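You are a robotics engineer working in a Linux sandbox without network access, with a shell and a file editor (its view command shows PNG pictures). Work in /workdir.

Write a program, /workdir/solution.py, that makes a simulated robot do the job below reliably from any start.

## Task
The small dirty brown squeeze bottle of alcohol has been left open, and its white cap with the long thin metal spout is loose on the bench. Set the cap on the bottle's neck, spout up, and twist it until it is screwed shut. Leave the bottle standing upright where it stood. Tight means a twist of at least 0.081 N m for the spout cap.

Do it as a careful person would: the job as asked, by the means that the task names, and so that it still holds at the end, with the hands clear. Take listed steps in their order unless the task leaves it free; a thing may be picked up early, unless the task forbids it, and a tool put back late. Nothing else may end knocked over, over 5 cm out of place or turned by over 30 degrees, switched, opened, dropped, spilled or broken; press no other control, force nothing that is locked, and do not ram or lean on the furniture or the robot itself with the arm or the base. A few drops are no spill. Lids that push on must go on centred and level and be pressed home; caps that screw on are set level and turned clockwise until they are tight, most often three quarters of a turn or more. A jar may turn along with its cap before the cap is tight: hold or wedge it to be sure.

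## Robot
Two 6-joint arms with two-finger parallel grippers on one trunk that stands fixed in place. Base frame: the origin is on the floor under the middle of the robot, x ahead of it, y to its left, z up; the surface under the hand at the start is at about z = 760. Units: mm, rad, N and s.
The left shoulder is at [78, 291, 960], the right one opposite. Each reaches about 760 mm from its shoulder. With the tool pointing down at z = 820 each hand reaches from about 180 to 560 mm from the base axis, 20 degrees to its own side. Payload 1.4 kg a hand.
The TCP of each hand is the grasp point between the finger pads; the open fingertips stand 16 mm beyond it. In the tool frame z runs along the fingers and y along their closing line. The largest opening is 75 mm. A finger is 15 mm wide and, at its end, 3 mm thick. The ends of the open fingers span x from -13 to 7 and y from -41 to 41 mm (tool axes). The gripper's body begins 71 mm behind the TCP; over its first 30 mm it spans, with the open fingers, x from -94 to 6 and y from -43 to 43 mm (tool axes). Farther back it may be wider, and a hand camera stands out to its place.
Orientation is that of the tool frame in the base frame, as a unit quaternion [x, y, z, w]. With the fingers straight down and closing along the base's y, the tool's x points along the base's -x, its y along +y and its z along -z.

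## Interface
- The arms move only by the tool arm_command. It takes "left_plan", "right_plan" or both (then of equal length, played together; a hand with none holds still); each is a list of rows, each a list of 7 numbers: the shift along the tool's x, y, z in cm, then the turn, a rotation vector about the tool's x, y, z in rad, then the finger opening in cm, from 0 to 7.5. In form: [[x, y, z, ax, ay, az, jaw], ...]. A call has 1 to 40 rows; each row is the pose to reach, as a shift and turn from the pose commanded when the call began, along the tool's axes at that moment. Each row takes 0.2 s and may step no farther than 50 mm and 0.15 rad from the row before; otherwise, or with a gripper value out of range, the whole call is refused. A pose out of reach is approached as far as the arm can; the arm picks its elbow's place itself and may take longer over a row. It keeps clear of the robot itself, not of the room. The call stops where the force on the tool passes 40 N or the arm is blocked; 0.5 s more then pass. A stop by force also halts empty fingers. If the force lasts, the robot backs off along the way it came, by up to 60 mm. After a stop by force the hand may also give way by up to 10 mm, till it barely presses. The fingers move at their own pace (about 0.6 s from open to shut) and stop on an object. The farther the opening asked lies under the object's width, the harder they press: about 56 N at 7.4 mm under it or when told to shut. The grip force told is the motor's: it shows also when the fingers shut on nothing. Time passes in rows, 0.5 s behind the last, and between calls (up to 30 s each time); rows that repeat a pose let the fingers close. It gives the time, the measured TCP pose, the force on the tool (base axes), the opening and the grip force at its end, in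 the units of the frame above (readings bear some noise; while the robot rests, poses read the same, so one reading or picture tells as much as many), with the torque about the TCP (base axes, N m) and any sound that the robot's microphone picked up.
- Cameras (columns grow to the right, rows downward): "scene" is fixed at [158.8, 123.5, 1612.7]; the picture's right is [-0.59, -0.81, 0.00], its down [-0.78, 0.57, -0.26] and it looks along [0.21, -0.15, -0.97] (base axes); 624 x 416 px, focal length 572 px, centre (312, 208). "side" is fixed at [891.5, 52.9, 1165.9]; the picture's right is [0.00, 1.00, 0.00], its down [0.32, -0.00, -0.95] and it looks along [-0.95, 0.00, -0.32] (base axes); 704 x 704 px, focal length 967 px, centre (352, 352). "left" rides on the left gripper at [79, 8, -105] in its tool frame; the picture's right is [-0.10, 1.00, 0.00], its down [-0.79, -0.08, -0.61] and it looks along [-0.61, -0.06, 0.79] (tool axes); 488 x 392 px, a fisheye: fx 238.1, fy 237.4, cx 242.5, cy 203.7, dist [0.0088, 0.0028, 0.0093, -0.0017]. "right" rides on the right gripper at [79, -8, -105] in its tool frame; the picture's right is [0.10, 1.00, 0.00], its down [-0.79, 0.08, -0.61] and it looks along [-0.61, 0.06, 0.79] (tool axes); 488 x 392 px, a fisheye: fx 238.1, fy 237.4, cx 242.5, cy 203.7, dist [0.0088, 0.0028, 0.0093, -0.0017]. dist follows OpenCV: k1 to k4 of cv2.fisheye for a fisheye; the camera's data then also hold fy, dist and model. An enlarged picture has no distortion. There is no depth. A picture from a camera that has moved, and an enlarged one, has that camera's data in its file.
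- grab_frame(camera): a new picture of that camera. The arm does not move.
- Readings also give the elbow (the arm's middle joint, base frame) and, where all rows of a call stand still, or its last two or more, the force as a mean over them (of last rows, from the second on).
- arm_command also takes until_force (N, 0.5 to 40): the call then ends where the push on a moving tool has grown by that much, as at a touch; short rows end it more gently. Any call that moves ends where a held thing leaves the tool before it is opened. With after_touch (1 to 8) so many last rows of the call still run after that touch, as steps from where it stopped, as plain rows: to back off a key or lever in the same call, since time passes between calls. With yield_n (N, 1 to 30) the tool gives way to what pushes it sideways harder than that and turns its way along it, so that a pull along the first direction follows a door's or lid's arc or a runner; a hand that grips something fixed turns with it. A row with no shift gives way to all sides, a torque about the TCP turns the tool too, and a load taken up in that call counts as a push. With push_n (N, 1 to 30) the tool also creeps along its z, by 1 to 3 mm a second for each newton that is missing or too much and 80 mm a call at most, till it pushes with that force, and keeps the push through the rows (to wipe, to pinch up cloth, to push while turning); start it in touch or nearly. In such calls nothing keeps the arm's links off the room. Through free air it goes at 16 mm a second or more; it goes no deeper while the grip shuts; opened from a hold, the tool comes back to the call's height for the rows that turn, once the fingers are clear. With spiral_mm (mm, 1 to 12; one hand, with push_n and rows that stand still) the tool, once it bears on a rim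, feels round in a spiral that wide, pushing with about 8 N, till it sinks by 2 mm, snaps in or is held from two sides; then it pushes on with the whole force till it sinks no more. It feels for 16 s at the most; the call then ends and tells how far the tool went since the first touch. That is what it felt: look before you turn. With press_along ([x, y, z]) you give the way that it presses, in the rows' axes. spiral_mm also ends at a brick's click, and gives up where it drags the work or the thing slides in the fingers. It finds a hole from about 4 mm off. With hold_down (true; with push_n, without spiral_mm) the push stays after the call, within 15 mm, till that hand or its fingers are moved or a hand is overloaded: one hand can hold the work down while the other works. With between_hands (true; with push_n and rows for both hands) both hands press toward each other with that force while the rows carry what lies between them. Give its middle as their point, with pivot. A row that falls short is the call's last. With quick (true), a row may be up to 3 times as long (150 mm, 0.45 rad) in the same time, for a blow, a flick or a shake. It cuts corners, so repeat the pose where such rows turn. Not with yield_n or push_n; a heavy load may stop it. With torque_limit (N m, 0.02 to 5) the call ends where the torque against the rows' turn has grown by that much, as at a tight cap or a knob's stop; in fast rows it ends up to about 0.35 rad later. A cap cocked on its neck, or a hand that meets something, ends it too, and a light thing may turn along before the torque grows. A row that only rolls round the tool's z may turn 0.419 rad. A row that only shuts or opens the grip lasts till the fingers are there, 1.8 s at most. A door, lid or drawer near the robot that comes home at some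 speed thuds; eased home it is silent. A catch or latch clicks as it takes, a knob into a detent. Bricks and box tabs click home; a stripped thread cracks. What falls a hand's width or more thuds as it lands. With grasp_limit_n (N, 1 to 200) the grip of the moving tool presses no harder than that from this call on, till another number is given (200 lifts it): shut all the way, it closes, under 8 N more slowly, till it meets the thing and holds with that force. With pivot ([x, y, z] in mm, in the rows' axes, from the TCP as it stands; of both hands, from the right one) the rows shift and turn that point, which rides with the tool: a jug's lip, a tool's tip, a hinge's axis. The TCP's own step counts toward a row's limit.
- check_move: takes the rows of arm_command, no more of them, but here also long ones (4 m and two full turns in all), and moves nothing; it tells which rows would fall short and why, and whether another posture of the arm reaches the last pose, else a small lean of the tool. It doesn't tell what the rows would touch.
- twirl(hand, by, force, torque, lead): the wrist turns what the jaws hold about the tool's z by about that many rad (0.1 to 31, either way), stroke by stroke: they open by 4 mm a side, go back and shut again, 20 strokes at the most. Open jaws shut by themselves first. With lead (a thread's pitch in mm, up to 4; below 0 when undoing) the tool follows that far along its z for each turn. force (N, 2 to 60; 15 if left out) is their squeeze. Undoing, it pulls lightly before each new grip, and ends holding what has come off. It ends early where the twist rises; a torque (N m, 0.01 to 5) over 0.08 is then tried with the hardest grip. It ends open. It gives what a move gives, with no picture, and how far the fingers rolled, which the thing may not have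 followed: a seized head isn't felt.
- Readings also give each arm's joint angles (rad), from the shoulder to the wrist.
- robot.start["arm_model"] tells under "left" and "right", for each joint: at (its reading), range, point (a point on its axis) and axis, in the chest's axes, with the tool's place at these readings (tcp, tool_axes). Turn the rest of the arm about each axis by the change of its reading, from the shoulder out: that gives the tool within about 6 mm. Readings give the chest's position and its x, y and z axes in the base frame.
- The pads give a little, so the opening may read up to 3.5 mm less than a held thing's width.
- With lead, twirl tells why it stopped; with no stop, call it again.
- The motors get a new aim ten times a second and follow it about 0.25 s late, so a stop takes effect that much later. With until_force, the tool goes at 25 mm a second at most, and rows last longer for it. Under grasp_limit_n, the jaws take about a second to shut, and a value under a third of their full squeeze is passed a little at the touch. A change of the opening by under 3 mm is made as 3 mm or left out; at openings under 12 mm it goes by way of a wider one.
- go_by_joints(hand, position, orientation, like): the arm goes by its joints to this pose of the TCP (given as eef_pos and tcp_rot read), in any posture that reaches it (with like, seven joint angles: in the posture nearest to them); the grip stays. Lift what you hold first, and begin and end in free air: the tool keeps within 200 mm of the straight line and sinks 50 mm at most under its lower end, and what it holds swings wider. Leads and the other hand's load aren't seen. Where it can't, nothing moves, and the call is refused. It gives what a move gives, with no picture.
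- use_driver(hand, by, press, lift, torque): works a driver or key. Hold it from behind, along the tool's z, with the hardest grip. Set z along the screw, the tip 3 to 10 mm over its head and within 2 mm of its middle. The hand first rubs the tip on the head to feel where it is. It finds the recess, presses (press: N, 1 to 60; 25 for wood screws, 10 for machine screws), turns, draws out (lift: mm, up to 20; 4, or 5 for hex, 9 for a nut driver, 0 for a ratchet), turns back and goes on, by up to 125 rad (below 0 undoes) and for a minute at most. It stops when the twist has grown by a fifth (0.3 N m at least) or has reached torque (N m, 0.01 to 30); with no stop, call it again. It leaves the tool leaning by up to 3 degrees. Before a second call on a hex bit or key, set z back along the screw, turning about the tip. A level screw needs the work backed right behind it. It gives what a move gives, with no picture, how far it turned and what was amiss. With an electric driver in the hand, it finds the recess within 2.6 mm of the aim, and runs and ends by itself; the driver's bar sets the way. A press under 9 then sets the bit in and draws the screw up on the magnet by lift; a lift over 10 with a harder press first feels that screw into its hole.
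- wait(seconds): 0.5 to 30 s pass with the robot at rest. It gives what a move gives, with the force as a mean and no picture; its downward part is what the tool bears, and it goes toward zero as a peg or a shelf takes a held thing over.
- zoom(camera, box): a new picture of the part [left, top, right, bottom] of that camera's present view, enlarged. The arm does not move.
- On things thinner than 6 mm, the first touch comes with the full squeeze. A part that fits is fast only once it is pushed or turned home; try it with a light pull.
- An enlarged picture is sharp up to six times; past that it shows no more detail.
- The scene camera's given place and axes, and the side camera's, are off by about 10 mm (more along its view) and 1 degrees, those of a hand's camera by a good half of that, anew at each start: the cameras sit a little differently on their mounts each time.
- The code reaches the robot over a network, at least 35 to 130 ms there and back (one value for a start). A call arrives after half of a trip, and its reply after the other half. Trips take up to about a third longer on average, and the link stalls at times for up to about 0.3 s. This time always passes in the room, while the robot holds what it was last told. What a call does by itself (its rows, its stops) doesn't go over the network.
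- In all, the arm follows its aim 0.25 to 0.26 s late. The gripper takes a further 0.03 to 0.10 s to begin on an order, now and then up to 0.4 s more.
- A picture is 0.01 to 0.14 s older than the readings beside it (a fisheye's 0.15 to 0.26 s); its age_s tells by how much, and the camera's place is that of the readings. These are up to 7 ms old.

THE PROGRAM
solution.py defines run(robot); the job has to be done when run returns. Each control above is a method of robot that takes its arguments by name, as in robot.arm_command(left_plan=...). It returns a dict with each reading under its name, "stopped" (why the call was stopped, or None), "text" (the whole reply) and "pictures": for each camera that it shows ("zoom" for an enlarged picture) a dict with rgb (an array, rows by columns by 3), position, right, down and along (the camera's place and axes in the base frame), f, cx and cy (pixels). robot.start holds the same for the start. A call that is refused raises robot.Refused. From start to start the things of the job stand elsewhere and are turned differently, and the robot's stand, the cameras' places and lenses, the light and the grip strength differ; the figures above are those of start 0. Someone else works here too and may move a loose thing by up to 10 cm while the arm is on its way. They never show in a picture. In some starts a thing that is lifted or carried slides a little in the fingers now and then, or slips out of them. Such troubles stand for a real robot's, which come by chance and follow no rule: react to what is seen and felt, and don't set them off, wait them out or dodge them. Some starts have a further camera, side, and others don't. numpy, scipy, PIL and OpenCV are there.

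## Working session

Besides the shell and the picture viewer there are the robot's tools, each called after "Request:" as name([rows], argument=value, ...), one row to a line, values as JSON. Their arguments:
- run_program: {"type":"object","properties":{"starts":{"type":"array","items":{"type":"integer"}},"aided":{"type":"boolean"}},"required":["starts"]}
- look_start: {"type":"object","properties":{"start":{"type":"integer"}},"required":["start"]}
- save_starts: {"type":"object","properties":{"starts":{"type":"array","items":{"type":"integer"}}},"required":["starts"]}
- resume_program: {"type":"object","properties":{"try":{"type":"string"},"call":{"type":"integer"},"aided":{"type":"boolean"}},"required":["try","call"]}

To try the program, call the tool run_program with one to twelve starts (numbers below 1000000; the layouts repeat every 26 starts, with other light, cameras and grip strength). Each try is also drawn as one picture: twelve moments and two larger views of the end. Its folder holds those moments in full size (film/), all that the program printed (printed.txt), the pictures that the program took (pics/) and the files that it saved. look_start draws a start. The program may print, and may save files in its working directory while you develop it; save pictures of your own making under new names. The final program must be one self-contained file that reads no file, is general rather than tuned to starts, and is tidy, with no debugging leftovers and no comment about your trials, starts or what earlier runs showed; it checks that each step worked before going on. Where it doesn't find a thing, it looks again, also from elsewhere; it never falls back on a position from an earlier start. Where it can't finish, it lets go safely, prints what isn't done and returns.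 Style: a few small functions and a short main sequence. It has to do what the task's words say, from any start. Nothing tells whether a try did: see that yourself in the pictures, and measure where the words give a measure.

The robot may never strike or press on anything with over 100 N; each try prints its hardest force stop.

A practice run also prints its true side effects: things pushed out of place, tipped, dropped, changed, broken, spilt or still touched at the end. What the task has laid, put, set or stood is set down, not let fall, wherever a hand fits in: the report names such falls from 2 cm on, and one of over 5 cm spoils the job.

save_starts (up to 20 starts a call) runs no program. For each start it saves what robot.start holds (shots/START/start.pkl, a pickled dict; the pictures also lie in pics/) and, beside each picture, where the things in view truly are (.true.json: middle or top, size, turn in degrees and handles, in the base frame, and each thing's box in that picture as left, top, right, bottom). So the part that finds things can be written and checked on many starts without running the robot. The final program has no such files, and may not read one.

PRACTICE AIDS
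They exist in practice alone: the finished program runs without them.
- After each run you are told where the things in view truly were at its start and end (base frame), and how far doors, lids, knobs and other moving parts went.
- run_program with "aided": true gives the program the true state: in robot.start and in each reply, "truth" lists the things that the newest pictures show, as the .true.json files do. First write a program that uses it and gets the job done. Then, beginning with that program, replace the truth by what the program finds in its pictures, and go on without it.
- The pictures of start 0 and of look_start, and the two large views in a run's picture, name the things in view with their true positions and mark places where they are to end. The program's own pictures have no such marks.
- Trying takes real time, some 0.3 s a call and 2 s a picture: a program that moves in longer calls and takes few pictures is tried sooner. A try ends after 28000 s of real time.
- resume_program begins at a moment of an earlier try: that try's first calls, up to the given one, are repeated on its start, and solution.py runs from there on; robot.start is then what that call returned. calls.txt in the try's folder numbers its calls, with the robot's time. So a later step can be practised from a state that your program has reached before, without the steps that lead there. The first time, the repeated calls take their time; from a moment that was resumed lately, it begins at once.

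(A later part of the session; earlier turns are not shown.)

```bash
cd /workdir; cat prog.py
```

```text
"""Screws the spout cap onto the squeeze bottle.

The left hand takes the cap. The right hand brings the bottle to where both wrists have room and
holds it there while the left one sets the cap on and twists it tight, then puts it back.
The arms' readings are coarse, so each hand finds its true pose from the grain of the bench.
Units are mm, N and degrees; places are in the base frame as the scene camera sees it.
"""
import cv2
import numpy as np
from scipy.optimize import least_squares
from scipy.spatial.transform import Rotation as Rot

BENCH = 760.0
UP = np.array([0.0, 0.0, 1.0])
SHOULDER = np.array([78.0, 291.0])
PARKED = np.array([250.0, 330.0, 1000.0])
OPEN = 75.0
SEAT = 87 * UP
TIP = np.array([-4.0, 0.0, 16.0])
LOOKOUTS = ((420, -20), (400, -150), (400, 110))


class Failed(Exception):
    """A step did not work and cannot be made good."""


def unit(vector):
    return np.asarray(vector, float) / np.linalg.norm(vector)


def sideways(vector):
    return float(np.hypot(vector[0], vector[1]))


# ---------------------------------------------------------------- pictures

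class View:
    """A picture and its camera's pose; the rotation's columns are right, down and along."""

    def __init__(self, picture, position=None, rotation=None):
        if position is None:
            position = np.array(picture["position"], float)
            rotation = Rot.from_matrix(np.column_stack([picture[k] for k in ("right", "down", "along")]))
        self.picture, self.rgb = picture, picture["rgb"]
        self.position, self.rotation = position, rotation
        self.focal = np.array([picture["f"], picture.get("fy", picture["f"])])
        self.centre = np.array([picture["cx"], picture["cy"]]) - 0.5

    def project(self, points):
        d = (np.asarray(points, float) - self.position) @ self.rotation.as_matrix()
        if self.picture.get("model") != "fisheye":
            return self.centre + self.focal * d[..., :2] / np.maximum(d[..., 2:], 1e-3)
        radius = np.maximum(np.hypot(d[..., 0], d[..., 1]), 1e-9)
        angle = np.arctan2(radius, d[..., 2])
        bent = angle * np.polyval([*self.picture["dist"][::-1], 1], angle ** 2)
        return self.centre + self.focal * d[..., :2] * (bent / radius)[..., None]

    def sample(self, points):
        pixels = self.project(points).astype(np.float32)
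        return cv2.remap(self.rgb, pixels[..., 0], pixels[..., 1], cv2.INTER_LINEAR)


def grain(rgb):
    """The fine pattern of the bare wood in a picture, and the mask of that wood."""
    image = rgb.astype(np.float32) + 1
    r, g, b = cv2.split(cv2.GaussianBlur(image, (0, 0), 1.5))
    wood = ((r > 1.28 * b) & (r > 1.08 * g) & (r > 35) & (rgb.min(2) > 0)).astype(np.uint8)
    wood = cv2.morphologyEx(wood, cv2.MORPH_CLOSE, np.ones((5, 5), np.uint8))
    wood = cv2.erode(wood, np.ones((7, 7), np.uint8)).astype(np.float32)
    light = np.log(image.mean(2)) * wood
    fine, coarse = (cv2.GaussianBlur(light, (0, 0), s) / (cv2.GaussianBlur(wood, (0, 0), s) + 1e-4)
                    for s in (1.2, 6))
    return np.clip(fine - coarse, -0.15, 0.15) * wood, wood


class BenchMap:
    """The bench top from above, made from the scene camera's picture."""
    CELL, PATCH = 0.75, 22

    def __init__(self, scene):
        x, y = np.meshgrid(np.arange(200, 700, self.CELL), np.arange(-450, 300, self.CELL))
        self.points = np.dstack([x, y, np.full_like(x, BENCH)])
        self.grain, self.wood = grain(scene.sample(self.points))

    def matches(self, view, reach):
        """Pairs of bench points: where the view puts a patch of grain, and where the map has it."""
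        seen, wood = grain(view.sample(self.points))
        ray = self.points - view.position
        wood *= (ray ** 2).sum(2) < -3 * ray[..., 2] * view.focal[0]
        half, wide, pairs = self.PATCH, self.PATCH + reach, []
        for i in range(wide, seen.shape[0] - wide, half):
            for j in range(wide, seen.shape[1] - wide, half):
                patch = np.s_[i - half:i + half + 1, j - half:j + half + 1]
                if wood[patch].mean() < 0.8 or self.wood[patch].mean() < 0.5:
                    continue
                around = self.grain[i - wide:i + wide + 1, j - wide:j + wide + 1]
                score = cv2.matchTemplate(around, seen[patch], cv2.TM_CCOEFF_NORMED)
                _, best, _, (u, v) = cv2.minMaxLoc(score)
                if best > 0.5 and 0 < u < 2 * reach and 0 < v < 2 * reach:
                    before, peak, after = np.array([score[v, u - 1:u + 2], score[v - 1:v + 2, u]]).T
                    shift = np.array([u, v]) - reach + 0.5 * (before - after) / (before - 2 * peak + after - 1e-9)
                    pairs.append((self.points[i, j], self.points[i, j] + [*shift * self.CELL, 0]))
        return np.array(pairs).reshape(-1, 2, 3)

    def locate(self, view):
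        """The view with the camera pose that lays its grain on the map's, or None."""
        for reach in (56, 8, 4):
            pairs = self.matches(view, reach)
            if reach > 8 and len(pairs) >= 12:
                agree = cv2.findHomography(pairs[:, 0, :2], pairs[:, 1, :2], cv2.RANSAC, 2.0)[1]
                pairs = pairs[agree.ravel() > 0]
            if len(pairs) < 12:
                return None

            def misfit(change):
                eye = view.position + change[:3]
                rays = Rot.from_rotvec(change[3:]).apply(pairs[:, 0] - view.position)
                return (eye + rays * (BENCH - eye[2]) / rays[:, 2:] - pairs[:, 1])[:, :2].ravel()

            change = least_squares(misfit, np.zeros(6), loss="soft_l1" if reach > 8 else "cauchy",
                                   f_scale=0.3, x_scale=[1, 1, 1, 0.005, 0.005, 0.005]).x
            view = View(view.picture, view.position + change[:3], Rot.from_rotvec(change[3:]) * view.rotation)
        return view


class Turned:
    """An upright round thing: its profile as (radius, height) from the foot up, and its sharp corners."""

    def __init__(self, name, profile, sharp=()):
        self.name, self.profile, self.sharp = name, np.array(profile, float), sharp
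        self.top = self.profile[-1, 1] * UP

    def outline(self, eye, step=1.2):
        """Points and tangents on the outline that an eye sees, with the foot at the origin."""
        profile, edges = self.profile, np.diff(self.profile, axis=0)
        normals = edges[:, ::-1] * [1, -1]
        distance, bearing = sideways(eye), np.arctan2(eye[1], eye[0])

        def at(radius, height, angle):
            return np.stack(np.broadcast_arrays(radius * np.cos(angle), radius * np.sin(angle), height), -1)

        def facing(k, angle):
            return (normals[k, 0] * (distance * np.cos(angle - bearing) - profile[k, 0])
                    + normals[k, 1] * (eye[2] - profile[k, 1]) > 0)

        points, tangents = [], []
        for k, ((radius, height), edge, normal) in enumerate(zip(profile, edges, normals)):
            cosine = (normal[0] * radius - normal[1] * (eye[2] - height)) / (normal[0] * distance + 1e-9)
            if abs(cosine) < 1:
                count = max(1, int(np.hypot(*edge) / step / 4))
                r, z = (profile[k] + np.outer((np.arange(count) + 0.5) / count, edge)).T
                for angle in (bearing - np.arccos(cosine), bearing + np.arccos(cosine)):
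                    points.append(at(r, z, angle))
                    tangents.append(at(r + edge[0], z + edge[1], angle) - points[-1])
            if k and edges[k - 1] @ normal > 0:
                angle = np.arange(0, 2 * np.pi, step / radius / (2 if k in self.sharp else 1))
                seen = np.logical_or if k in self.sharp else np.logical_xor
                angle = angle[seen(facing(k - 1, angle), facing(k, angle))]
                points.append(at(radius, height, angle))
                tangents.append(at(1, 0, angle + np.pi / 2))
        return np.vstack(points), np.vstack(tangents)


class Fingertips:
    """The open fingers as their own camera sees them, in the tool frame."""
    top = 16 * UP
    corners = np.array([(-15.5, 37.5, 4), (-4.6, 37.5, 16), (6, 37.5, 16), (6, 40.4, 16),
                        (6.5, 41.4, 8), (6.5, 43.6, -4)])

    def outline(self, eye):
        points = np.linspace(self.corners[:-1], self.corners[1:], 21)[1::2].reshape(-1, 3)
        tangents = np.tile(np.diff(self.corners, axis=0), (10, 1))
        return tuple(np.vstack([half, half * [1, -1, 1]]) for half in (points, tangents))


BODY = [(0, 0), (16, 0), (17.3, 2.5), (17.3, 64), (16.6, 69), (14.8, 73), (11.8, 76.3)]
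BOTTLE = Turned("bottle", BODY + [(7.95, 78.3), (7.95, 84), (0, 84)], sharp=(8,))
CAPPED_BOTTLE = Turned("bottle", BODY + [(10.7, 77), (10.7, 84), (8.9, 87.2), (0, 87.2)])
CAP = Turned("cap", [(0, 0), (9.75, 0), (9.75, 1.2), (8.9, 2.2), (0, 2.2)])
RAISED_CAP = Turned("cap", [(0, -9), (10.1, -9), (10.7, -8), (10.7, -1), (9.75, 1.2), (8.9, 2.2), (0, 2.2)])


def edge_scores(view, shape, foot, shifts, width):
    """For each shift of the shape, how well its outline lies on edges of that width (0 to 1)."""
    points, tangents = shape.outline(view.position - foot)
    points = points + foot
    along = view.project(points + 0.01 * tangents) - view.project(points)
    pixels = max(1.0, width * view.focal[0] / np.linalg.norm(view.position - foot))
    across = pixels * along[:, ::-1] * [1, -1] / np.linalg.norm(along, axis=1)[:, None]
    image = np.log(cv2.GaussianBlur(view.rgb.astype(np.float32), (0, 0), 0.5 * pixels) + 12)
    seen = view.project(points + shifts[:, None])
    one, other = (cv2.remap(image, (seen + side).astype(np.float32), None, cv2.INTER_LINEAR,
                            borderMode=cv2.BORDER_REPLICATE) for side in (across, -across))
    contrast = np.linalg.norm(one - other, axis=2)
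    return (contrast / (contrast + 0.3)).mean(1)


def fit(view, shape, foot, reach, depth=0.0):
    """The shape's foot, within reach sideways and depth along the line of sight, and its score."""
    sight, gone = unit(foot + shape.top - view.position), 0.0
    for wide, deep in ((reach, depth), (max(reach / 4, 2.5), depth), (1.6, depth), (0.6, depth / 3), (0.2, depth / 9)):
        flat = np.linspace(-wide, wide, 17)
        steps = np.unique(np.clip(gone + np.linspace(-deep, deep, 9), -depth, depth)) - gone
        x, y, t = (grid.ravel() for grid in np.meshgrid(flat, flat, steps))
        shifts = np.column_stack([x, y, 0 * x]) + np.outer(t, sight)
        scores = edge_scores(view, shape, foot, shifts, max(wide / 7, 0.15))
        foot, gone = foot + shifts[scores.argmax()], gone + t[scores.argmax()]
    return foot, scores.max()


def share(mask, radius):
    """The share of each cell's surroundings that the mask covers."""
    kernel = cv2.getStructuringElement(cv2.MORPH_ELLIPSE, (2 * radius + 1,) * 2).astype(np.float32)
    return cv2.filter2D(mask.astype(np.float32), -1, kernel / kernel.sum())


def find(view, shape):
    """The foot of the cap or the bottle, told by its colour on bare wood and by its outline, or None."""
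    x, y = np.meshgrid(np.arange(250, 650, 1.5), np.arange(-380, 260, 1.5))
    feet = np.dstack([x, y, np.full_like(x, BENCH)])
    rgb = view.sample(feet + 0.6 * shape.top)
    colour = np.log(rgb.astype(np.float32) + 8)
    r, g, b = cv2.split(colour - np.median(colour[grain(rgb)[1] > 0], axis=0))
    pale, tint = b - r, np.abs(g - (r + b) / 2)
    wood = (np.abs(pale) < 0.14) & (tint < 0.06) & (r > -0.9)
    if shape is CAP:
        alike = 1.4 * share((pale > 0.3) & (tint < 0.1) & (r > -0.1), 6) * share(wood, 16) ** 2
    else:
        alike = share((pale > 0.12) & (pale < 0.45) & (tint < 0.06) & (np.abs(r + 0.5) < 0.6), 10) * share(wood, 27) ** 2
    alike = cv2.GaussianBlur(alike, (0, 0), 1.5)
    peaks = (alike == cv2.dilate(alike, np.ones((21, 21)))) & (alike > 0.25)
    best, found = 0.2, None
    for foot, likeness in zip(feet[peaks], alike[peaks]):
        foot, score = fit(view, shape, foot, 14)
        if score * likeness > best:
            best, found = score * likeness, foot
    return found


# ---------------------------------------------------------------- the robot

def tool(yaw, lean):
    """Fingers down with the gripper's body toward yaw, leaning back so that the body goes down."""
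    return Rot.from_euler("ZY", [yaw, 180 + lean], degrees=True)


class Rig:
    """The robot, its newest readings and the map of the bench."""

    def __init__(self, robot):
        self.robot, self.readings, self.map = robot, robot.start, None
        self.left, self.right = Capper(self, "left", 1), Holder(self, "right", -1)

    def grab(self, camera):
        return self.robot.grab_frame(camera=camera)["pictures"][camera]

    def zoom(self, camera, pixel, half):
        size = np.array(self.robot.start["pictures"][camera]["rgb"].shape[1::-1])
        middle = np.clip(pixel, half, size - half)
        box = [int(edge) for edge in (*(middle - half), *(middle + half))]
        return self.robot.zoom(camera=camera, box=box)["pictures"]["zoom"]


class Hand:
    """One arm. Its poses are the readings, put right by the last look at the bench."""

    def __init__(self, rig, name, side):
        self.rig, self.name, self.side = rig, name, side
        self.jaw, self.load = OPEN, None
        self.offset, self.twist = np.zeros(3), Rot.identity()
        position, rotation = self.pose()
        camera = View(rig.robot.start["pictures"][name])
        self.mount = rotation.inv().apply(camera.position - position), rotation.inv() * camera.rotation

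    def reading(self, what):
        return np.array(self.rig.readings[f"{self.name}_{what}"])

    def pose(self):
        return self.reading("eef_pos") + self.offset, self.twist * Rot.from_quat(self.reading("tcp_rot"))

    def place_of(self, point):
        """Where a point that rides with the tool is."""
        position, rotation = self.pose()
        return position + rotation.apply(point)

    def in_tool(self, place):
        position, rotation = self.pose()
        return rotation.inv().apply(place - position)

    def bearing(self, place):
        x, y = place[:2] - SHOULDER * [1, self.side]
        return np.degrees(np.arctan2(y, x))

    def view(self, picture):
        return View(picture, self.place_of(self.mount[0]), self.pose()[1] * self.mount[1])

    def zoom(self, place, half):
        pixel = self.view(self.rig.robot.start["pictures"][self.name]).project(place)
        return self.rig.zoom(self.name, pixel, half)

    def calibrate(self):
        """Finds where the camera sits on the hand, from how it sees the open fingertips."""
        for lookout in LOOKOUTS:
            self.go(*self.pose_over(np.array([*lookout, BENCH]), 190))
            view = View(self.zoom(self.place_of(Fingertips.top), 95), *self.mount)
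            shift, score = fit(view, Fingertips(), np.zeros(3), 14, depth=22)
            if score > 0.5:
                self.mount = self.mount[0] - shift, self.mount[1]
                return
        raise Failed(f"the {self.name} camera does not show its fingertips")

    def look(self):
        """Puts the pose right by the grain that the hand's camera sees; gives that view, or None."""
        view = self.rig.map.locate(self.view(self.rig.grab(self.name)))
        if view is not None:
            rotation = view.rotation * self.mount[1].inv()
            self.offset = view.position - rotation.apply(self.mount[0]) - self.reading("eef_pos")
            self.twist = rotation * Rot.from_quat(self.reading("tcp_rot")).inv()
        return view

    def measure(self, shape, foot, reach=6):
        """The foot of a shape that should be about there, from a close picture."""
        picture = self.zoom(foot + 0.7 * shape.top, 45 if shape.name == "cap" else 80)
        foot, score = fit(self.view(picture), shape, foot, reach, depth=8)
        if score < 0.35:
            raise Failed(f"the {shape.name} is not where it was expected")
        return foot

    def play(self, rows, **options):
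        """Runs rows of (shift, turn) in base axes; tells whether a rising torque ended them."""
        to_tool = self.pose()[1].inv()
        plan = [[*map(float, to_tool.apply(shift) / 10), *map(float, to_tool.apply(turn)), self.jaw / 10]
                for shift, turn in rows]
        self.rig.readings = self.rig.robot.arm_command(**{f"{self.name}_plan": plan}, **options)
        stopped = self.rig.readings["stopped"]
        if stopped and "torque" not in stopped:
            raise Failed(f"the {self.name} hand was stopped: {stopped}")
        return bool(stopped)

    def move(self, shift, turn=np.zeros(3), step=30):
        count = int(np.clip(np.ceil(max(np.linalg.norm(shift) / step, np.linalg.norm(turn) / 0.12)), 1, 40))
        self.play([(shift * k / count, turn * k / count) for k in range(1, count + 1)])

    def error(self, position, rotation):
        now, turned = self.pose()
        return position - now, (rotation * turned.inv()).as_rotvec()

    def go(self, position, rotation, step=30):
        self.move(*self.error(position, rotation), step)

    def settle(self, position, rotation, near=1.0, level=2.0):
        """Takes up what the soft joints leave of a move."""
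        for _ in range(10):
            shift, turn = self.error(position, rotation)
            if sideways(shift) < near and abs(shift[2]) < level and np.linalg.norm(turn) < 0.02:
                return
            self.move(0.8 * shift, 0.8 * turn, step=10)
        if np.linalg.norm(self.error(position, rotation)[0]) > 2 * level:
            raise Failed(f"the {self.name} hand does not get to its place")

    def rise(self, height):
        """Goes straight up till the fingertips are that high over the bench."""
        for _ in range(3):
            missing = BENCH + height - self.place_of(TIP)[2]
            if missing <= 0:
                return
            self.move((missing + 12) * UP, step=15)
        raise Failed(f"the {self.name} hand does not get clear")

    def park(self):
        self.go(PARKED * [1, self.side, 1], tool(90 * self.side, 0))

    def open(self, jaw=OPEN):
        self.jaw, self.load = jaw, None
        self.play([(np.zeros(3), np.zeros(3))] * 2)

    def grip(self, force, jaw=0.0):
        """Shuts the fingers with that force, no farther than jaw, and tells their opening."""
        self.jaw = jaw
        self.play([(np.zeros(3), np.zeros(3))] * 7, grasp_limit_n=force)
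        return self.reading("finger_gap")

    def twist_about(self, axis, angle, rows, sink, **options):
        """Swings the tool about the upright line through a place; anticlockwise is positive."""
        arm = self.pose()[0] - axis
        parts = np.outer(np.arange(1, rows + 1) / rows, UP)
        return self.play([(Rot.from_rotvec(turn).apply(arm) - arm - sink * part, turn)
                          for part, turn in zip(parts, np.radians(angle) * parts)], **options)

    def pose_with_load(self, place):
        rotation = self.pose_over(place, 0)[1]
        return place - rotation.apply(self.load), rotation

    def carry(self, place):
        """Carries the load there in short stretches, keeping it at that place's height."""
        position, rotation = self.pose_with_load(place)
        self.move((self.error(position, rotation)[0][2] + 6) * UP, step=8)
        for _ in range(20):
            shift, turn = self.error(position, rotation)
            if sideways(shift) < 5:
                return
            part = min(1.0, 40 / sideways(shift))
            self.move(shift * [part, part, 0.7], part * turn, step=7)
            self.check_hold()
        raise Failed(f"the {self.name} hand does not get to its place")

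    def lower(self, place, press):
        """Brings the load straight down on a place, then bears on it till the joints give by press mm."""
        height = self.pose()[0][2]
        for steps in range(60):
            shift = place - self.place_of(self.load)
            if 2 * steps - (height - self.pose()[0][2]) > 24:
                return
            if shift[2] > -2.5:
                break
            self.move(shift * [0.5, 0.5, 0] - 2 * UP)
        self.move(-press * UP, step=2)


class Capper(Hand):
    """The hand for the cap."""
    heights, spread = (110, 60, 14), 30

    def pose_over(self, foot, height):
        """The pose that has the fingers' lowest corner on the cap's axis, that high over its foot."""
        rotation = tool(self.bearing(foot) + 110, 25)
        return foot + height * UP - rotation.apply(TIP), rotation

    def take(self, foot):
        self.open(16)
        self.grip(30)
        self.check_hold()
        self.load = self.in_tool(foot)

    def check_hold(self):
        if not 1.5 < self.reading("finger_gap") < 9:
            raise Failed("the cap is not in the fingers")


class Holder(Hand):
    """The hand for the bottle. It shuts only a little under the bottle's width, so as not to squeeze it."""
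    heights, spread = (165, 105, 53), OPEN

    def pose_over(self, foot, height):
        """The pose that takes the bottle from the side, with the camera above it."""
        rotation = tool(self.bearing(foot) - 112, 48)
        return foot + height * UP - 5 * unit(rotation.apply(UP) * [1, 1, 0]), rotation

    def take(self, foot):
        self.open(45)
        self.grip(14, jaw=32)
        self.check_hold()
        self.load = self.in_tool(foot)

    def check_hold(self):
        if self.reading("grip_force") < 3:
            self.grip(14, jaw=32)
        if self.reading("grip_force") < 3 or self.reading("finger_gap") > 38:
            raise Failed("the bottle is not in the fingers")


# ---------------------------------------------------------------- the steps

def sight(hand, shape):
    """Where a thing stands, as the scene camera shows it or else the hand's own from a few places."""
    for lookout in (None, *LOOKOUTS):
        if lookout is None:
            view = View(hand.rig.grab("scene"))
        else:
            hand.go(*hand.pose_over(np.array([*lookout, BENCH]), 190))
            view = hand.look()
        foot = None if view is None else find(view, shape)
        if foot is not None:
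            return foot
    raise Failed(f"the {shape.name} is nowhere to be seen")


def close_in(hand, shape, foot):
    """Measures a thing that stands between the open fingers, centres them and takes it."""
    hand.look()
    foot = hand.measure(shape, foot)
    hand.settle(*hand.pose_over(foot, hand.heights[-1]))
    hand.take(foot)
    return foot


def pick_up(hand, shape, foot):
    """Comes down on a standing thing, measuring it anew on the way, and takes it. Gives its foot."""
    for height in hand.heights[:-1]:
        hand.go(*hand.pose_over(foot, height))
        if hand.look() is None:
            raise Failed(f"the {hand.name} camera does not know the bench")
        foot = hand.measure(shape, foot, reach=12)
        hand.jaw = hand.spread
    hand.settle(*hand.pose_over(foot, hand.heights[-1]))
    return close_in(hand, shape, foot)


def set_down(hand, place):
    """Carries the load there just clear of the bench, stands it down and opens the fingers."""
    place = np.array([*place[:2], hand.place_of(hand.load)[2]])
    hand.carry(place + 10 * UP)
    hand.look()
    hand.lower(place, press=6)
    foot = hand.place_of(hand.load)
    hand.open(hand.spread)
    return foot


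def seat_cap(rig, aside):
    """Sets the cap on the neck and starts it on the thread; gives the place of its foot."""
    left, right = rig.left, rig.right
    right.look()
    seat = right.measure(BOTTLE, right.place_of(right.load)) + SEAT
    left.carry(seat + 20 * UP)
    left.look()
    left.load = left.in_tool(left.measure(RAISED_CAP, left.place_of(left.load)))
    left.settle(*left.pose_with_load(seat + 14 * UP), level=4)
    left.look()
    probe(rig, seat)
    left.lower(seat, press=10)
    probe(rig, seat)
    left.twist_about(seat, -30, 6, sink=4)
    apart = left.pose()[0] - right.pose()[0]
    left.move(32 * UP, step=4)
    rise = (left.pose()[0] - right.pose()[0] - apart)[2]
    say("pull", round(rise, 1), left.reading("contact_force"), tr2())
    if rise > 7:
        raise Failed("the cap did not catch on the thread")
    left.move(-22 * UP, step=4)
    return left.place_of(left.load)


def screw_cap(hand, foot):
    """Twists the cap by its rim, stroke by stroke, till it holds against three strokes in a row."""
    tight, height = 0, -4
    for _ in range(20):
        hand.open(32)
        hand.go(*hand.pose_over(foot, height))
        foot = hand.measure(RAISED_CAP, foot)
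        hand.settle(*hand.pose_over(foot, height), near=1.5, level=1.5)
        gap = hand.grip(28)
        if not 17 < gap < 21.5:
            height += -2 if gap < 12 else 2
            continue
        tight = tight + 1 if hand.twist_about(foot, -30, 14, sink=3, torque_limit=0.10) else 0
        if tight == 3:
            hand.open(40)
            hand.go(*hand.pose_over(foot, height))
            return
    raise Failed("the cap did not come tight")


def withdraw(hand):
    hand.rise(150)
    hand.jaw = OPEN
    hand.park()


def run(robot):
    rig = Rig(robot)
    left, right = rig.left, rig.right
    left.park()
    right.park()
    rig.map = BenchMap(View(rig.grab("scene")))
    for hand in (left, right):
        hand.calibrate()
        hand.look()
        hand.park()
    cap = pick_up(left, CAP, sight(left, CAP))
    spot = np.clip(cap + [25, 0, 0], right.offset + [385, 60, 0], right.offset + [415, 60, 1000])
    aside = spot + [-10, 100, 12]
    left.carry(aside)
    home = pick_up(right, BOTTLE, sight(right, BOTTLE))
    close_in(right, BOTTLE, set_down(right, spot))
    right.move(-8 * UP, step=2)
    screw_cap(left, seat_cap(rig, aside))
    withdraw(left)
    set_down(right, home)
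    withdraw(right)
    say("final", sight(right, CAPPED_BOTTLE) - home)
```

```bash
cd /workdir; cat dev/wrap.py; ls runs | tail -20; ls
```

```text
# ======================= development wrapper =======================
import pickle as _pk, time as _time
np.set_printoptions(precision=1,suppress=True,linewidth=200)
_LOG=[]; _OUT=[]; _FITS=[]
def say(*a): _OUT.append(f'[{len(_LOG)}] '+' '.join(str(x) for x in a))
def truth():
    for n,t,k,r,_ in _LOG[::-1]:
        if 'truth' in r: return {t['name']:t for t in r['truth']}
    return {}
def tr2():
    T=truth()
    if not T: return ''
    c,b,s=T.get('spout cap'),T.get('alcohol squeeze bottle'),T.get('bottle side')
    f=lambda t:'-' if t is None else f"{int(t['centre'][0])},{int(t['centre'][1])},{t['foot_top_z'][0]:.0f} y{t['yaw']:.0f} t{t['tilt']}"
    return '| cap '+f(c)+' bot '+f(b)+(f" s{s['now']}" if s else '')
class _Proxy:
    def __init__(s,r): s._r=r; s.start=r.start; s.Refused=r.Refused
    def __getattr__(s,name):
        def call(**k):
            r=getattr(s._r,name)(**k)
            _LOG.append((name,name if name!='zoom' and name!='grab_frame' else name[0]+k['camera'],k,dict(r),None))
            x=[l[:130] for l in r['text'].split('\n') if l and name=='arm_command' and not l.startswith(('clock','left_','right_','chest','left joints','right joints','stops so far'))]
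            if x: say('   !',x,tr2())
            return r
        return call
def _trace(owner,name,fmt):
    get=owner.__getitem__ if isinstance(owner,dict) else lambda n:getattr(owner,n)
    f=get(name)
    def g(*a,**k):
        n=len(_LOG); r=f(*a,**k); m=fmt(r,len(_LOG)-n,*a,**k)
        if m: say(m)
        return r
    if isinstance(owner,dict): owner[name]=g
    else: setattr(owner,name,g)
_trace(Hand,'look',lambda r,n,h:f'look {h.name[0]} {r is not None} dp {h.offset} dq {np.degrees(h.twist.as_rotvec())}')
_trace(Hand,'settle',lambda r,n,h,p,q,**k:f'settle {h.name[0]} n={n} e={h.error(p,q)[0]}')
_trace(Hand,'grip',lambda r,n,h,f,*a,**k:f'grip {h.name[0]} {r} {h.reading("grip_force")} {tr2()}')
_trace(Hand,'lower',lambda r,n,h,pl,*a,**k:f'lower {h.name[0]} n={n} e={h.place_of(h.load)-pl} F={h.reading("contact_force")} {tr2()}')
_trace(Hand,'carry',lambda r,n,h,pl,*a,**k:f'carry {h.name[0]} n={n} e={h.place_of(h.load)-pl} {tr2()}')
_trace(Hand,'twist_about',lambda r,n,h,ax,ang,*a,**k:f'twist {r} tip {h.place_of(TIP)-ax} Tz {h.reading("torque")[2]:.2f} {tr2()}' if ang<0 else '')
_trace(Hand,'calibrate',lambda r,n,h,*a:f'mount {h.name} n={n} {h.mount[0]}')
_f=fit
def _fit(r,n,v,sh,foot,*a,**k):
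    nm=[k for k,x in globals().items() if x is sh]
    if not nm: return f'fit {type(sh).__name__} {r[0]} {r[1]:.2f}'
    _FITS.append((len(_LOG),nm[0],v.position,v.rotation.as_quat(),foot,r))
    return f'fit {nm[0]} {r[0]} d={r[0]-foot} s={r[1]:.2f} {tr2()}'
_trace(globals(),'fit',_fit)
_trace(globals(),'find',lambda r,n,v,sh:f'find {sh.name} {r}')
def probe(rig,seat):
    l,r=rig.left,rig.right
    v=r.view(r.zoom(seat,60)); c=l.place_of(l.load)
    f,s=fit(v,RAISED_CAP,c,6,8)
    say(f'probe right sees cap-seat {f-seat} left thinks {c-seat} s={s:.2f}',tr2())
_run=run
def run(robot):
    t=_time.time()
    try: _run(_Proxy(robot))
    except Exception as e:
        import traceback; say(traceback.format_exc()); print('EXC',repr(e))
    finally:
        say('end',tr2(),f'real {_time.time()-t:.0f}')
        open('trace.txt','w').write('\n'.join(_OUT)+'\n')
        _pk.dump((dict(robot.start),_LOG),open('log.pkl','wb')); _pk.dump(_FITS,open('fits.pkl','wb'))
019_start2
019_start3
019_start4
020_start10
020_start11
020_start12
020_start13
020_start14
020_start15
020_start16
020_start18
020_start5
020_start6
020_start8
020_start9
021_start15
022_start13
022_start14
022_start5
022_start9
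dev
ev.py
grip.py
ik2.py
jumps.py
mont.py
notes.py
pics
prog.py
refit.py
runs
sheet.py
shots
solution.py
start0
t1.py
t10.py
t11.py
t12.py
t13.py
t14.py
t15.py
t16.py
t17.py
t18.py
t19.py
t2.py
t3.py
t4.py
t5.py
t6.py
t7.py
t8.py
t9.py
tab.py
tl.py
v
```

```bash
cd /workdir; cat runs/022_start5/trace.txt | cut -c1-220
```

```text
[5] fit Fingertips [-7.3 -0.8 -6.6] 0.74
[5] mount left n=2 [ 86.8   8.  -98.6]
[6] look l True dp [ 9.4  4.9 10.9] dq [-3.5 -2.2 -2.6]
[7]    ! ['left hand out of reach, approached as far as the arm can: row 13 (row 13: joint 4 at its end (1 is at the shoulder); short by 20.0'] | cap 360,60,760 y90 t0 bot 399,-44,760 y-83 t0 s-0.0
[9] fit Fingertips [-2.3  1.4  0.5] 0.75
[9] mount right n=2 [  82.3   -8.9 -105.4]
[10] look r True dp [ 9.8  4.6 -0.9] dq [-1.4 -1.9  0.1]
[12] fit CAP [373.  67. 760.] d=[-0.  0.  0.] s=0.69 | cap 360,60,760 y90 t0 bot 399,-44,760 y-83 t0 s-0.0
[12] find cap [373.  67. 760.]
[14] look l True dp [ 9.7  6.5 10. ] dq [-3.6 -2.4 -2.3]
[15] fit CAP [371.3  67.1 763.3] d=[-1.6  0.1  3.3] s=0.67 | cap 360,60,760 y90 t0 bot 399,-44,760 y-83 t0 s-0.0
[17] look l True dp [10.1  6.5  9.7] dq [-3.4 -2.6 -2.4]
[18] fit CAP [373.4  67.3 763.3] d=[ 2.   0.1 -0. ] s=0.63 | cap 360,60,760 y90 t0 bot 399,-44,760 y-83 t0 s-0.0
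[21] settle l n=3 e=[-0.9 -0.1  0.5]
[22] look l True dp [9.9 6.3 8.8] dq [-3.7 -2.5 -2.5]
[23] fit CAP [372.3  66.5 762.4] d=[-1.1 -0.8 -0.9] s=0.63 | cap 360,60,760 y90 t0 bot 399,-44,760 y-83 t0 s-0.0
[25] settle l n=2 e=[ 0.9  0.  -0.1]
[27] grip l 2.9 31.0 | cap 361,59,760 y90 t1 bot 399,-44,760 y-83 t0 s-0.0
[31] carry l n=4 e=[-2.1  0.2  2.4] | cap 374,156,775 y105 t1 bot 399,-44,760 y-83 t0 s-0.0
[32] fit BOTTLE [411.1 -40.6 760. ] d=[ 0.6 -2.6  0. ] s=0.57 | cap 374,156,775 y105 t1 bot 399,-44,760 y-83 t0 s-0.0
[32] fit BOTTLE [247.9 200.6 760. ] d=[-2.1 13.6  0. ] s=0.31 | cap 374,156,775 y105 t1 bot 399,-44,760 y-83 t0 s-0.0
[32] fit BOTTLE [250.4 230.1 760. ] d=[ 0.4 -6.4  0. ] s=0.31 | cap 374,156,775 y105 t1 bot 399,-44,760 y-83 t0 s-0.0
[32] find bottle [411.1 -40.6 760. ]
[34] look r True dp [ 9.4  4.1 -1.5] dq [-1.6 -2.   0.3]
[35] fit BOTTLE [411.1 -40.6 765.9] d=[0.  0.  5.9] s=0.51 | cap 374,156,775 y105 t1 bot 399,-44,760 y-83 t0 s-0.0
[37] look r True dp [10.7  4.8 -2.2] dq [-1.6 -1.8  0.2]
[38] fit BOTTLE [411.2 -40.2 765.1] d=[ 0.1  0.4 -0.9] s=0.55 | cap 374,156,775 y105 t1 bot 399,-44,760 y-83 t0 s-0.0
[45] settle r n=7 e=[-0.6  0.3  0.8]
[46] look r True dp [10.6  7.1 -2.9] dq [-1.6 -1.8  0.5]
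[47] fit BOTTLE [412.  -40.  764.6] d=[ 0.8  0.1 -0.4] s=0.49 | cap 374,157,775 y106 t1 bot 399,-44,760 y-83 t0 s-0.0
[48] settle r n=1 e=[-0.  -0.6  1.2]
[50] grip r 34.3 14.4 | cap 374,157,775 y106 t1 bot 397,-44,760 y-83 t0 s-0.0
[54] carry r n=4 e=[ 0.3 -0.2  1.3] | cap 374,157,775 y106 t1 bot 384,58,770 y-72 t1 s-0.0
[55] look r True dp [12.2  6.4 -3.9] dq [-1.6 -2.1  0.2]
[62] lower r n=7 e=[-1.1  1.5  0.1] F=[-1.  -1.3  3.6] | cap 374,157,775 y106 t1 bot 381,60,760 y-72 t1 s-0.0
[64] look r True dp [11.8  6.7 -4.1] dq [-1.6 -2.1  0.2]
[65] fit BOTTLE [393.9  66.1 763.5] d=[-2.3  0.  -1.3] s=0.48 | cap 374,157,776 y106 t1 bot 381,61,760 y-72 t0 s-0.0
[67] settle r n=2 e=[-0.2  0.1  0.5]
[69] grip r 34.1 14.6 | cap 374,157,776 y107 t1 bot 382,61,760 y-73 t0 s-0.0
[71] look r True dp [11.8  6.8 -4. ] dq [-1.5 -2.1  0.2]
[72] fit BOTTLE [395.8  66.9 764.7] d=[ 0.8 -0.5  1.5] s=0.51 | cap 374,157,776 y107 t1 bot 383,62,760 y-73 t0 s-0.0
[76] carry l n=4 e=[ 2.4 -1.1 -1.3] | cap 386,58,868 y94 t1 bot 383,62,760 y-73 t0 s-0.0
[77] look l True dp [ 9.9  5.9 10.6] dq [-3.5 -2.6 -2.5]
[78] fit RAISED_CAP [398.5  64.7 871.5] d=[ 0.1 -0.9 -0.6] s=0.56 | cap 387,58,868 y94 t1 bot 383,62,760 y-73 t0 s-0.0
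[80] settle l n=2 e=[ 0.5  0.4 -0.9]
[81] look l True dp [ 8.8  4.5 10.4] dq [-3.7 -2.5 -2.6]
[82] fit RAISED_CAP [393.7  65.  864.6] d=[-0.4 -0.1 -1.9] s=0.53 | cap 381,59,862 y94 t1 bot 383,62,760 y-73 t0 s-0.0
[82] probe right sees cap-seat [-2.1 -1.9 12.9] left thinks [-1.7 -1.9 14.8] s=0.53 | cap 381,59,862 y94 t1 bot 383,62,760 y-73 t0 s-0.0
[90] lower l n=8 e=[-0.9 -0.4 -1. ] F=[1.4 0.2 5.3] | cap 384,62,847 y97 t1 bot 383,62,760 y-73 t1 s-0.0
[91] fit RAISED_CAP [396.   67.6 850.3] d=[ 1.2  1.1 -0.4] s=0.59 | cap 384,62,847 y97 t1 bot 383,62,760 y-73 t1 s-0.0
[91] probe right sees cap-seat [ 0.2  0.7 -1.4] left thinks [-0.9 -0.4 -1. ] s=0.59 | cap 384,62,847 y97 t1 bot 383,62,760 y-73 t1 s-0.0
[92] twist False tip [-3.2  0.5 15.3] Tz 0.09 | cap 384,63,847 y70 t1 bot 383,63,760 y-73 t1 s-0.0
[93] pull 1.9 [-8.8  3.2 -4.6] | cap 385,63,851 y69 t2 bot 383,65,763 y-73 t2 s-0.0
[97] fit RAISED_CAP [396.   68.8 850.6] d=[ 2.7  0.8 -3.2] s=0.70 | cap 384,63,847 y69 t1 bot 384,63,760 y-73 t1 s-0.0
[100] settle l n=3 e=[-1.1  0.3 -1.3]
[101] grip l 18.2 24.8 | cap 385,63,847 y69 t1 bot 384,64,760 y-73 t1 s-0.0
[102] twist False tip [-2.   1.  -0.7] Tz 0.06 | cap 385,64,847 y40 t1 bot 384,64,760 y-73 t1 s-0.0
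[105] fit RAISED_CAP [396.7  69.6 850.6] d=[0.7 0.8 0. ] s=0.68 | cap 384,64,847 y40 t1 bot 384,64,760 y-73 t1 s-0.0
[107] settle l n=2 e=[-0.4  0.2  1.1]
[108] grip l 18.0 25.2 | cap 384,64,847 y40 t1 bot 384,64,760 y-73 t1 s-0.0
[109] twist False tip [-3.4  0.8 -1.6] Tz 0.04 | cap 384,65,846 y11 t0 bot 384,65,760 y-73 t0 s-0.0
[112] fit RAISED_CAP [395.2  69.1 850.2] d=[-1.5 -0.5 -0.4] s=0.71 | cap 384,64,846 y12 t0 bot 384,65,760 y-73 t0 s-0.0
[115] settle l n=3 e=[-1.3 -0.2 -0.9]
[116] grip l 18.0 24.1 | cap 384,64,846 y11 t0 bot 384,65,760 y-73 t0 s-0.0
[117] twist False tip [-3.2  0.4  0.2] Tz 0.09 | cap 383,65,846 y-17 t0 bot 383,65,760 y-73 t0 s-0.0
[120] fit RAISED_CAP [395.3  70.4 850.4] d=[0.1 1.3 0.2] s=0.70 | cap 383,65,846 y-17 t0 bot 383,65,760 y-73 t0 s-0.0
[122] settle l n=2 e=[-0.2  0.9 -0.2]
[123] grip l 18.5 24.3 | cap 383,65,846 y-17 t0 bot 383,65,760 y-73 t0 s-0.0
[124] twist False tip [-3.2  0.6 -1. ] Tz -0.02 | cap 383,66,846 y-46 t0 bot 383,66,760 y-73 t0 s-0.0
[127] fit RAISED_CAP [394.7  71.5 849.3] d=[-0.6  1.1 -1.1] s=0.72 | cap 383,66,846 y-46 t0 bot 383,66,760 y-73 t0 s-0.0
[129] settle l n=2 e=[-1.   0.4  0.2]
[130] grip l 18.5 25.3 | cap 383,65,846 y-46 t0 bot 383,65,760 y-73 t0 s-0.0
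[131] twist False tip [-3.6  0.  -1.5] Tz 0.09 | cap 382,66,845 y-75 t1 bot 382,66,760 y-73 t0 s-0.0
[134] fit RAISED_CAP [394.5  71.3 849.5] d=[-0.1 -0.2  0.2] s=0.75 | cap 382,66,846 y-74 t0 bot 382,66,760 y-73 t0 s-0.0
[135] settle l n=1 e=[-0.1 -0.4  0.5]
[136] grip l 18.0 24.6 | cap 382,66,846 y-74 t0 bot 382,66,760 y-73 t0 s-0.0
[137] twist False tip [-2.8  1.3 -2.4] Tz 0.07 | cap 382,66,845 y-103 t1 bot 382,66,760 y-73 t0 s-0.0
[140] fit RAISED_CAP [394.5  70.8 849.1] d=[-0.  -0.4 -0.4] s=0.74 | cap 382,66,845 y-103 t0 bot 382,66,760 y-73 t0 s-0.0
[142] settle l n=2 e=[-0.9 -0.4  1. ]
[143] grip l 18.0 24.6 | cap 382,66,845 y-102 t0 bot 382,66,760 y-73 t0 s-0.0
[144] twist False tip [-3.2  1.6 -1.8] Tz 0.08 | cap 383,66,845 y-131 t1 bot 382,66,760 y-73 t0 s-0.0
[147] fit RAISED_CAP [394.5  71.2 848.4] d=[ 0.   0.4 -0.6] s=0.72 | cap 382,66,845 y-133 t0 bot 382,66,760 y-73 t0 s-0.0
[148] settle l n=1 e=[0.7 0.  0.7]
[149] grip l 18.7 25.0 | cap 382,65,845 y-132 t1 bot 382,66,760 y-73 t0 s-0.0
[150] twist False tip [-3.5 -0.3 -2.5] Tz 0.15 | cap 383,66,844 y-161 t1 bot 382,66,760 y-73 t0 s-0.0
[153] fit RAISED_CAP [393.8  70.9 848.2] d=[-0.7 -0.3 -0.2] s=0.75 | cap 382,66,845 y-160 t0 bot 382,66,760 y-73 t0 s-0.0
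[154] settle l n=1 e=[-1.1 -0.5  0.4]
[155] grip l 18.5 24.8 | cap 382,66,845 y-160 t0 bot 382,66,760 y-73 t0 s-0.0
[156]    ! ['stopped in row 4 (left hand): the torque grew by the amount asked; the commanded pose is now the measured one'] | cap 382,66,845 y-165 t0 bot 382,66,760 y-73 t0 s-0.0
[156] twist True tip [-0.5  1.2 -4.7] Tz 0.03 | cap 382,66,845 y-165 t0 bot 382,66,760 y-73 t0 s-0.0
[159] fit RAISED_CAP [393.8  70.6 849.3] d=[-0.  -0.3  1.1] s=0.74 | cap 382,66,845 y-165 t0 bot 382,66,760 y-73 t0 s-0.0
[161] settle l n=2 e=[-0.2 -0.4  1.5]
[162] grip l 18.2 24.7 | cap 382,66,845 y-165 t0 bot 382,66,760 y-73 t0 s-0.0
[163]    ! ['stopped in row 3 (left hand): the torque grew by the amount asked; the commanded pose is now the measured one'] | cap 382,66,846 y-167 t1 bot 382,66,761 y-73 t0 s-0.0
[163] twist True tip [-0.6  0.8 -3.6] Tz -0.04 | cap 382,66,846 y-167 t1 bot 382,66,761 y-73 t0 s-0.0
[166] fit RAISED_CAP [393.4  71.2 849.1] d=[-0.4  0.5 -0.2] s=0.74 | cap 382,66,846 y-168 t0 bot 382,66,761 y-73 t0 s-0.0
[167] settle l n=1 e=[-0.1  0.1  0.5]
[168] grip l 18.2 25.0 | cap 382,66,846 y-168 t0 bot 382,66,761 y-73 t0 s-0.0
[169]    ! ['stopped in row 3 (left hand): the torque grew by the amount asked; the commanded pose is now the measured one'] | cap 382,66,846 y-170 t1 bot 382,66,761 y-74 t1 s-0.0
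[169] twist True tip [-0.4  0.3 -3.9] Tz -0.09 | cap 382,66,846 y-170 t1 bot 382,66,761 y-74 t1 s-0.0
[177] carry r n=4 e=[-0.   0.1 -1. ] | cap 399,-42,856 y178 t2 bot 399,-44,771 y-85 t2 s-0.0
[178] look r True dp [ 9.5  7.  -3.3] dq [-1.7 -1.6  0.7]
[188] lower r n=10 e=[ 0.5  0.7 -2. ] F=[ 0.  -0.5  1.9] | cap 401,-43,844 y178 t2 bot 402,-45,760 y-85 t2 s-0.0
[192] fit CAPPED_BOTTLE [ 240.6 -360.2  760. ] d=[-9.4 10.8  0. ] s=0.37 | cap 403,-46,844 y178 t0 bot 403,-46,760 y-85 t0 s-0.0
[192] fit CAPPED_BOTTLE [415.1 -41.3 760. ] d=[ 6.1 -1.8  0. ] s=0.56 | cap 403,-46,844 y178 t0 bot 403,-46,760 y-85 t0 s-0.0
[192] fit CAPPED_BOTTLE [242.7 198.4 760. ] d=[-7.3 12.9  0. ] s=0.30 | cap 403,-46,844 y178 t0 bot 403,-46,760 y-85 t0 s-0.0
[192] fit CAPPED_BOTTLE [245.  251.7 760. ] d=[-5.  15.2  0. ] s=0.28 | cap 403,-46,844 y178 t0 bot 403,-46,760 y-85 t0 s-0.0
[192] find bottle [415.1 -41.3 760. ]
[192] final [ 3.1 -1.3 -4.6]
[192] end | cap 403,-46,844 y178 t0 bot 403,-46,760 y-85 t0 s-0.0 real 440
```

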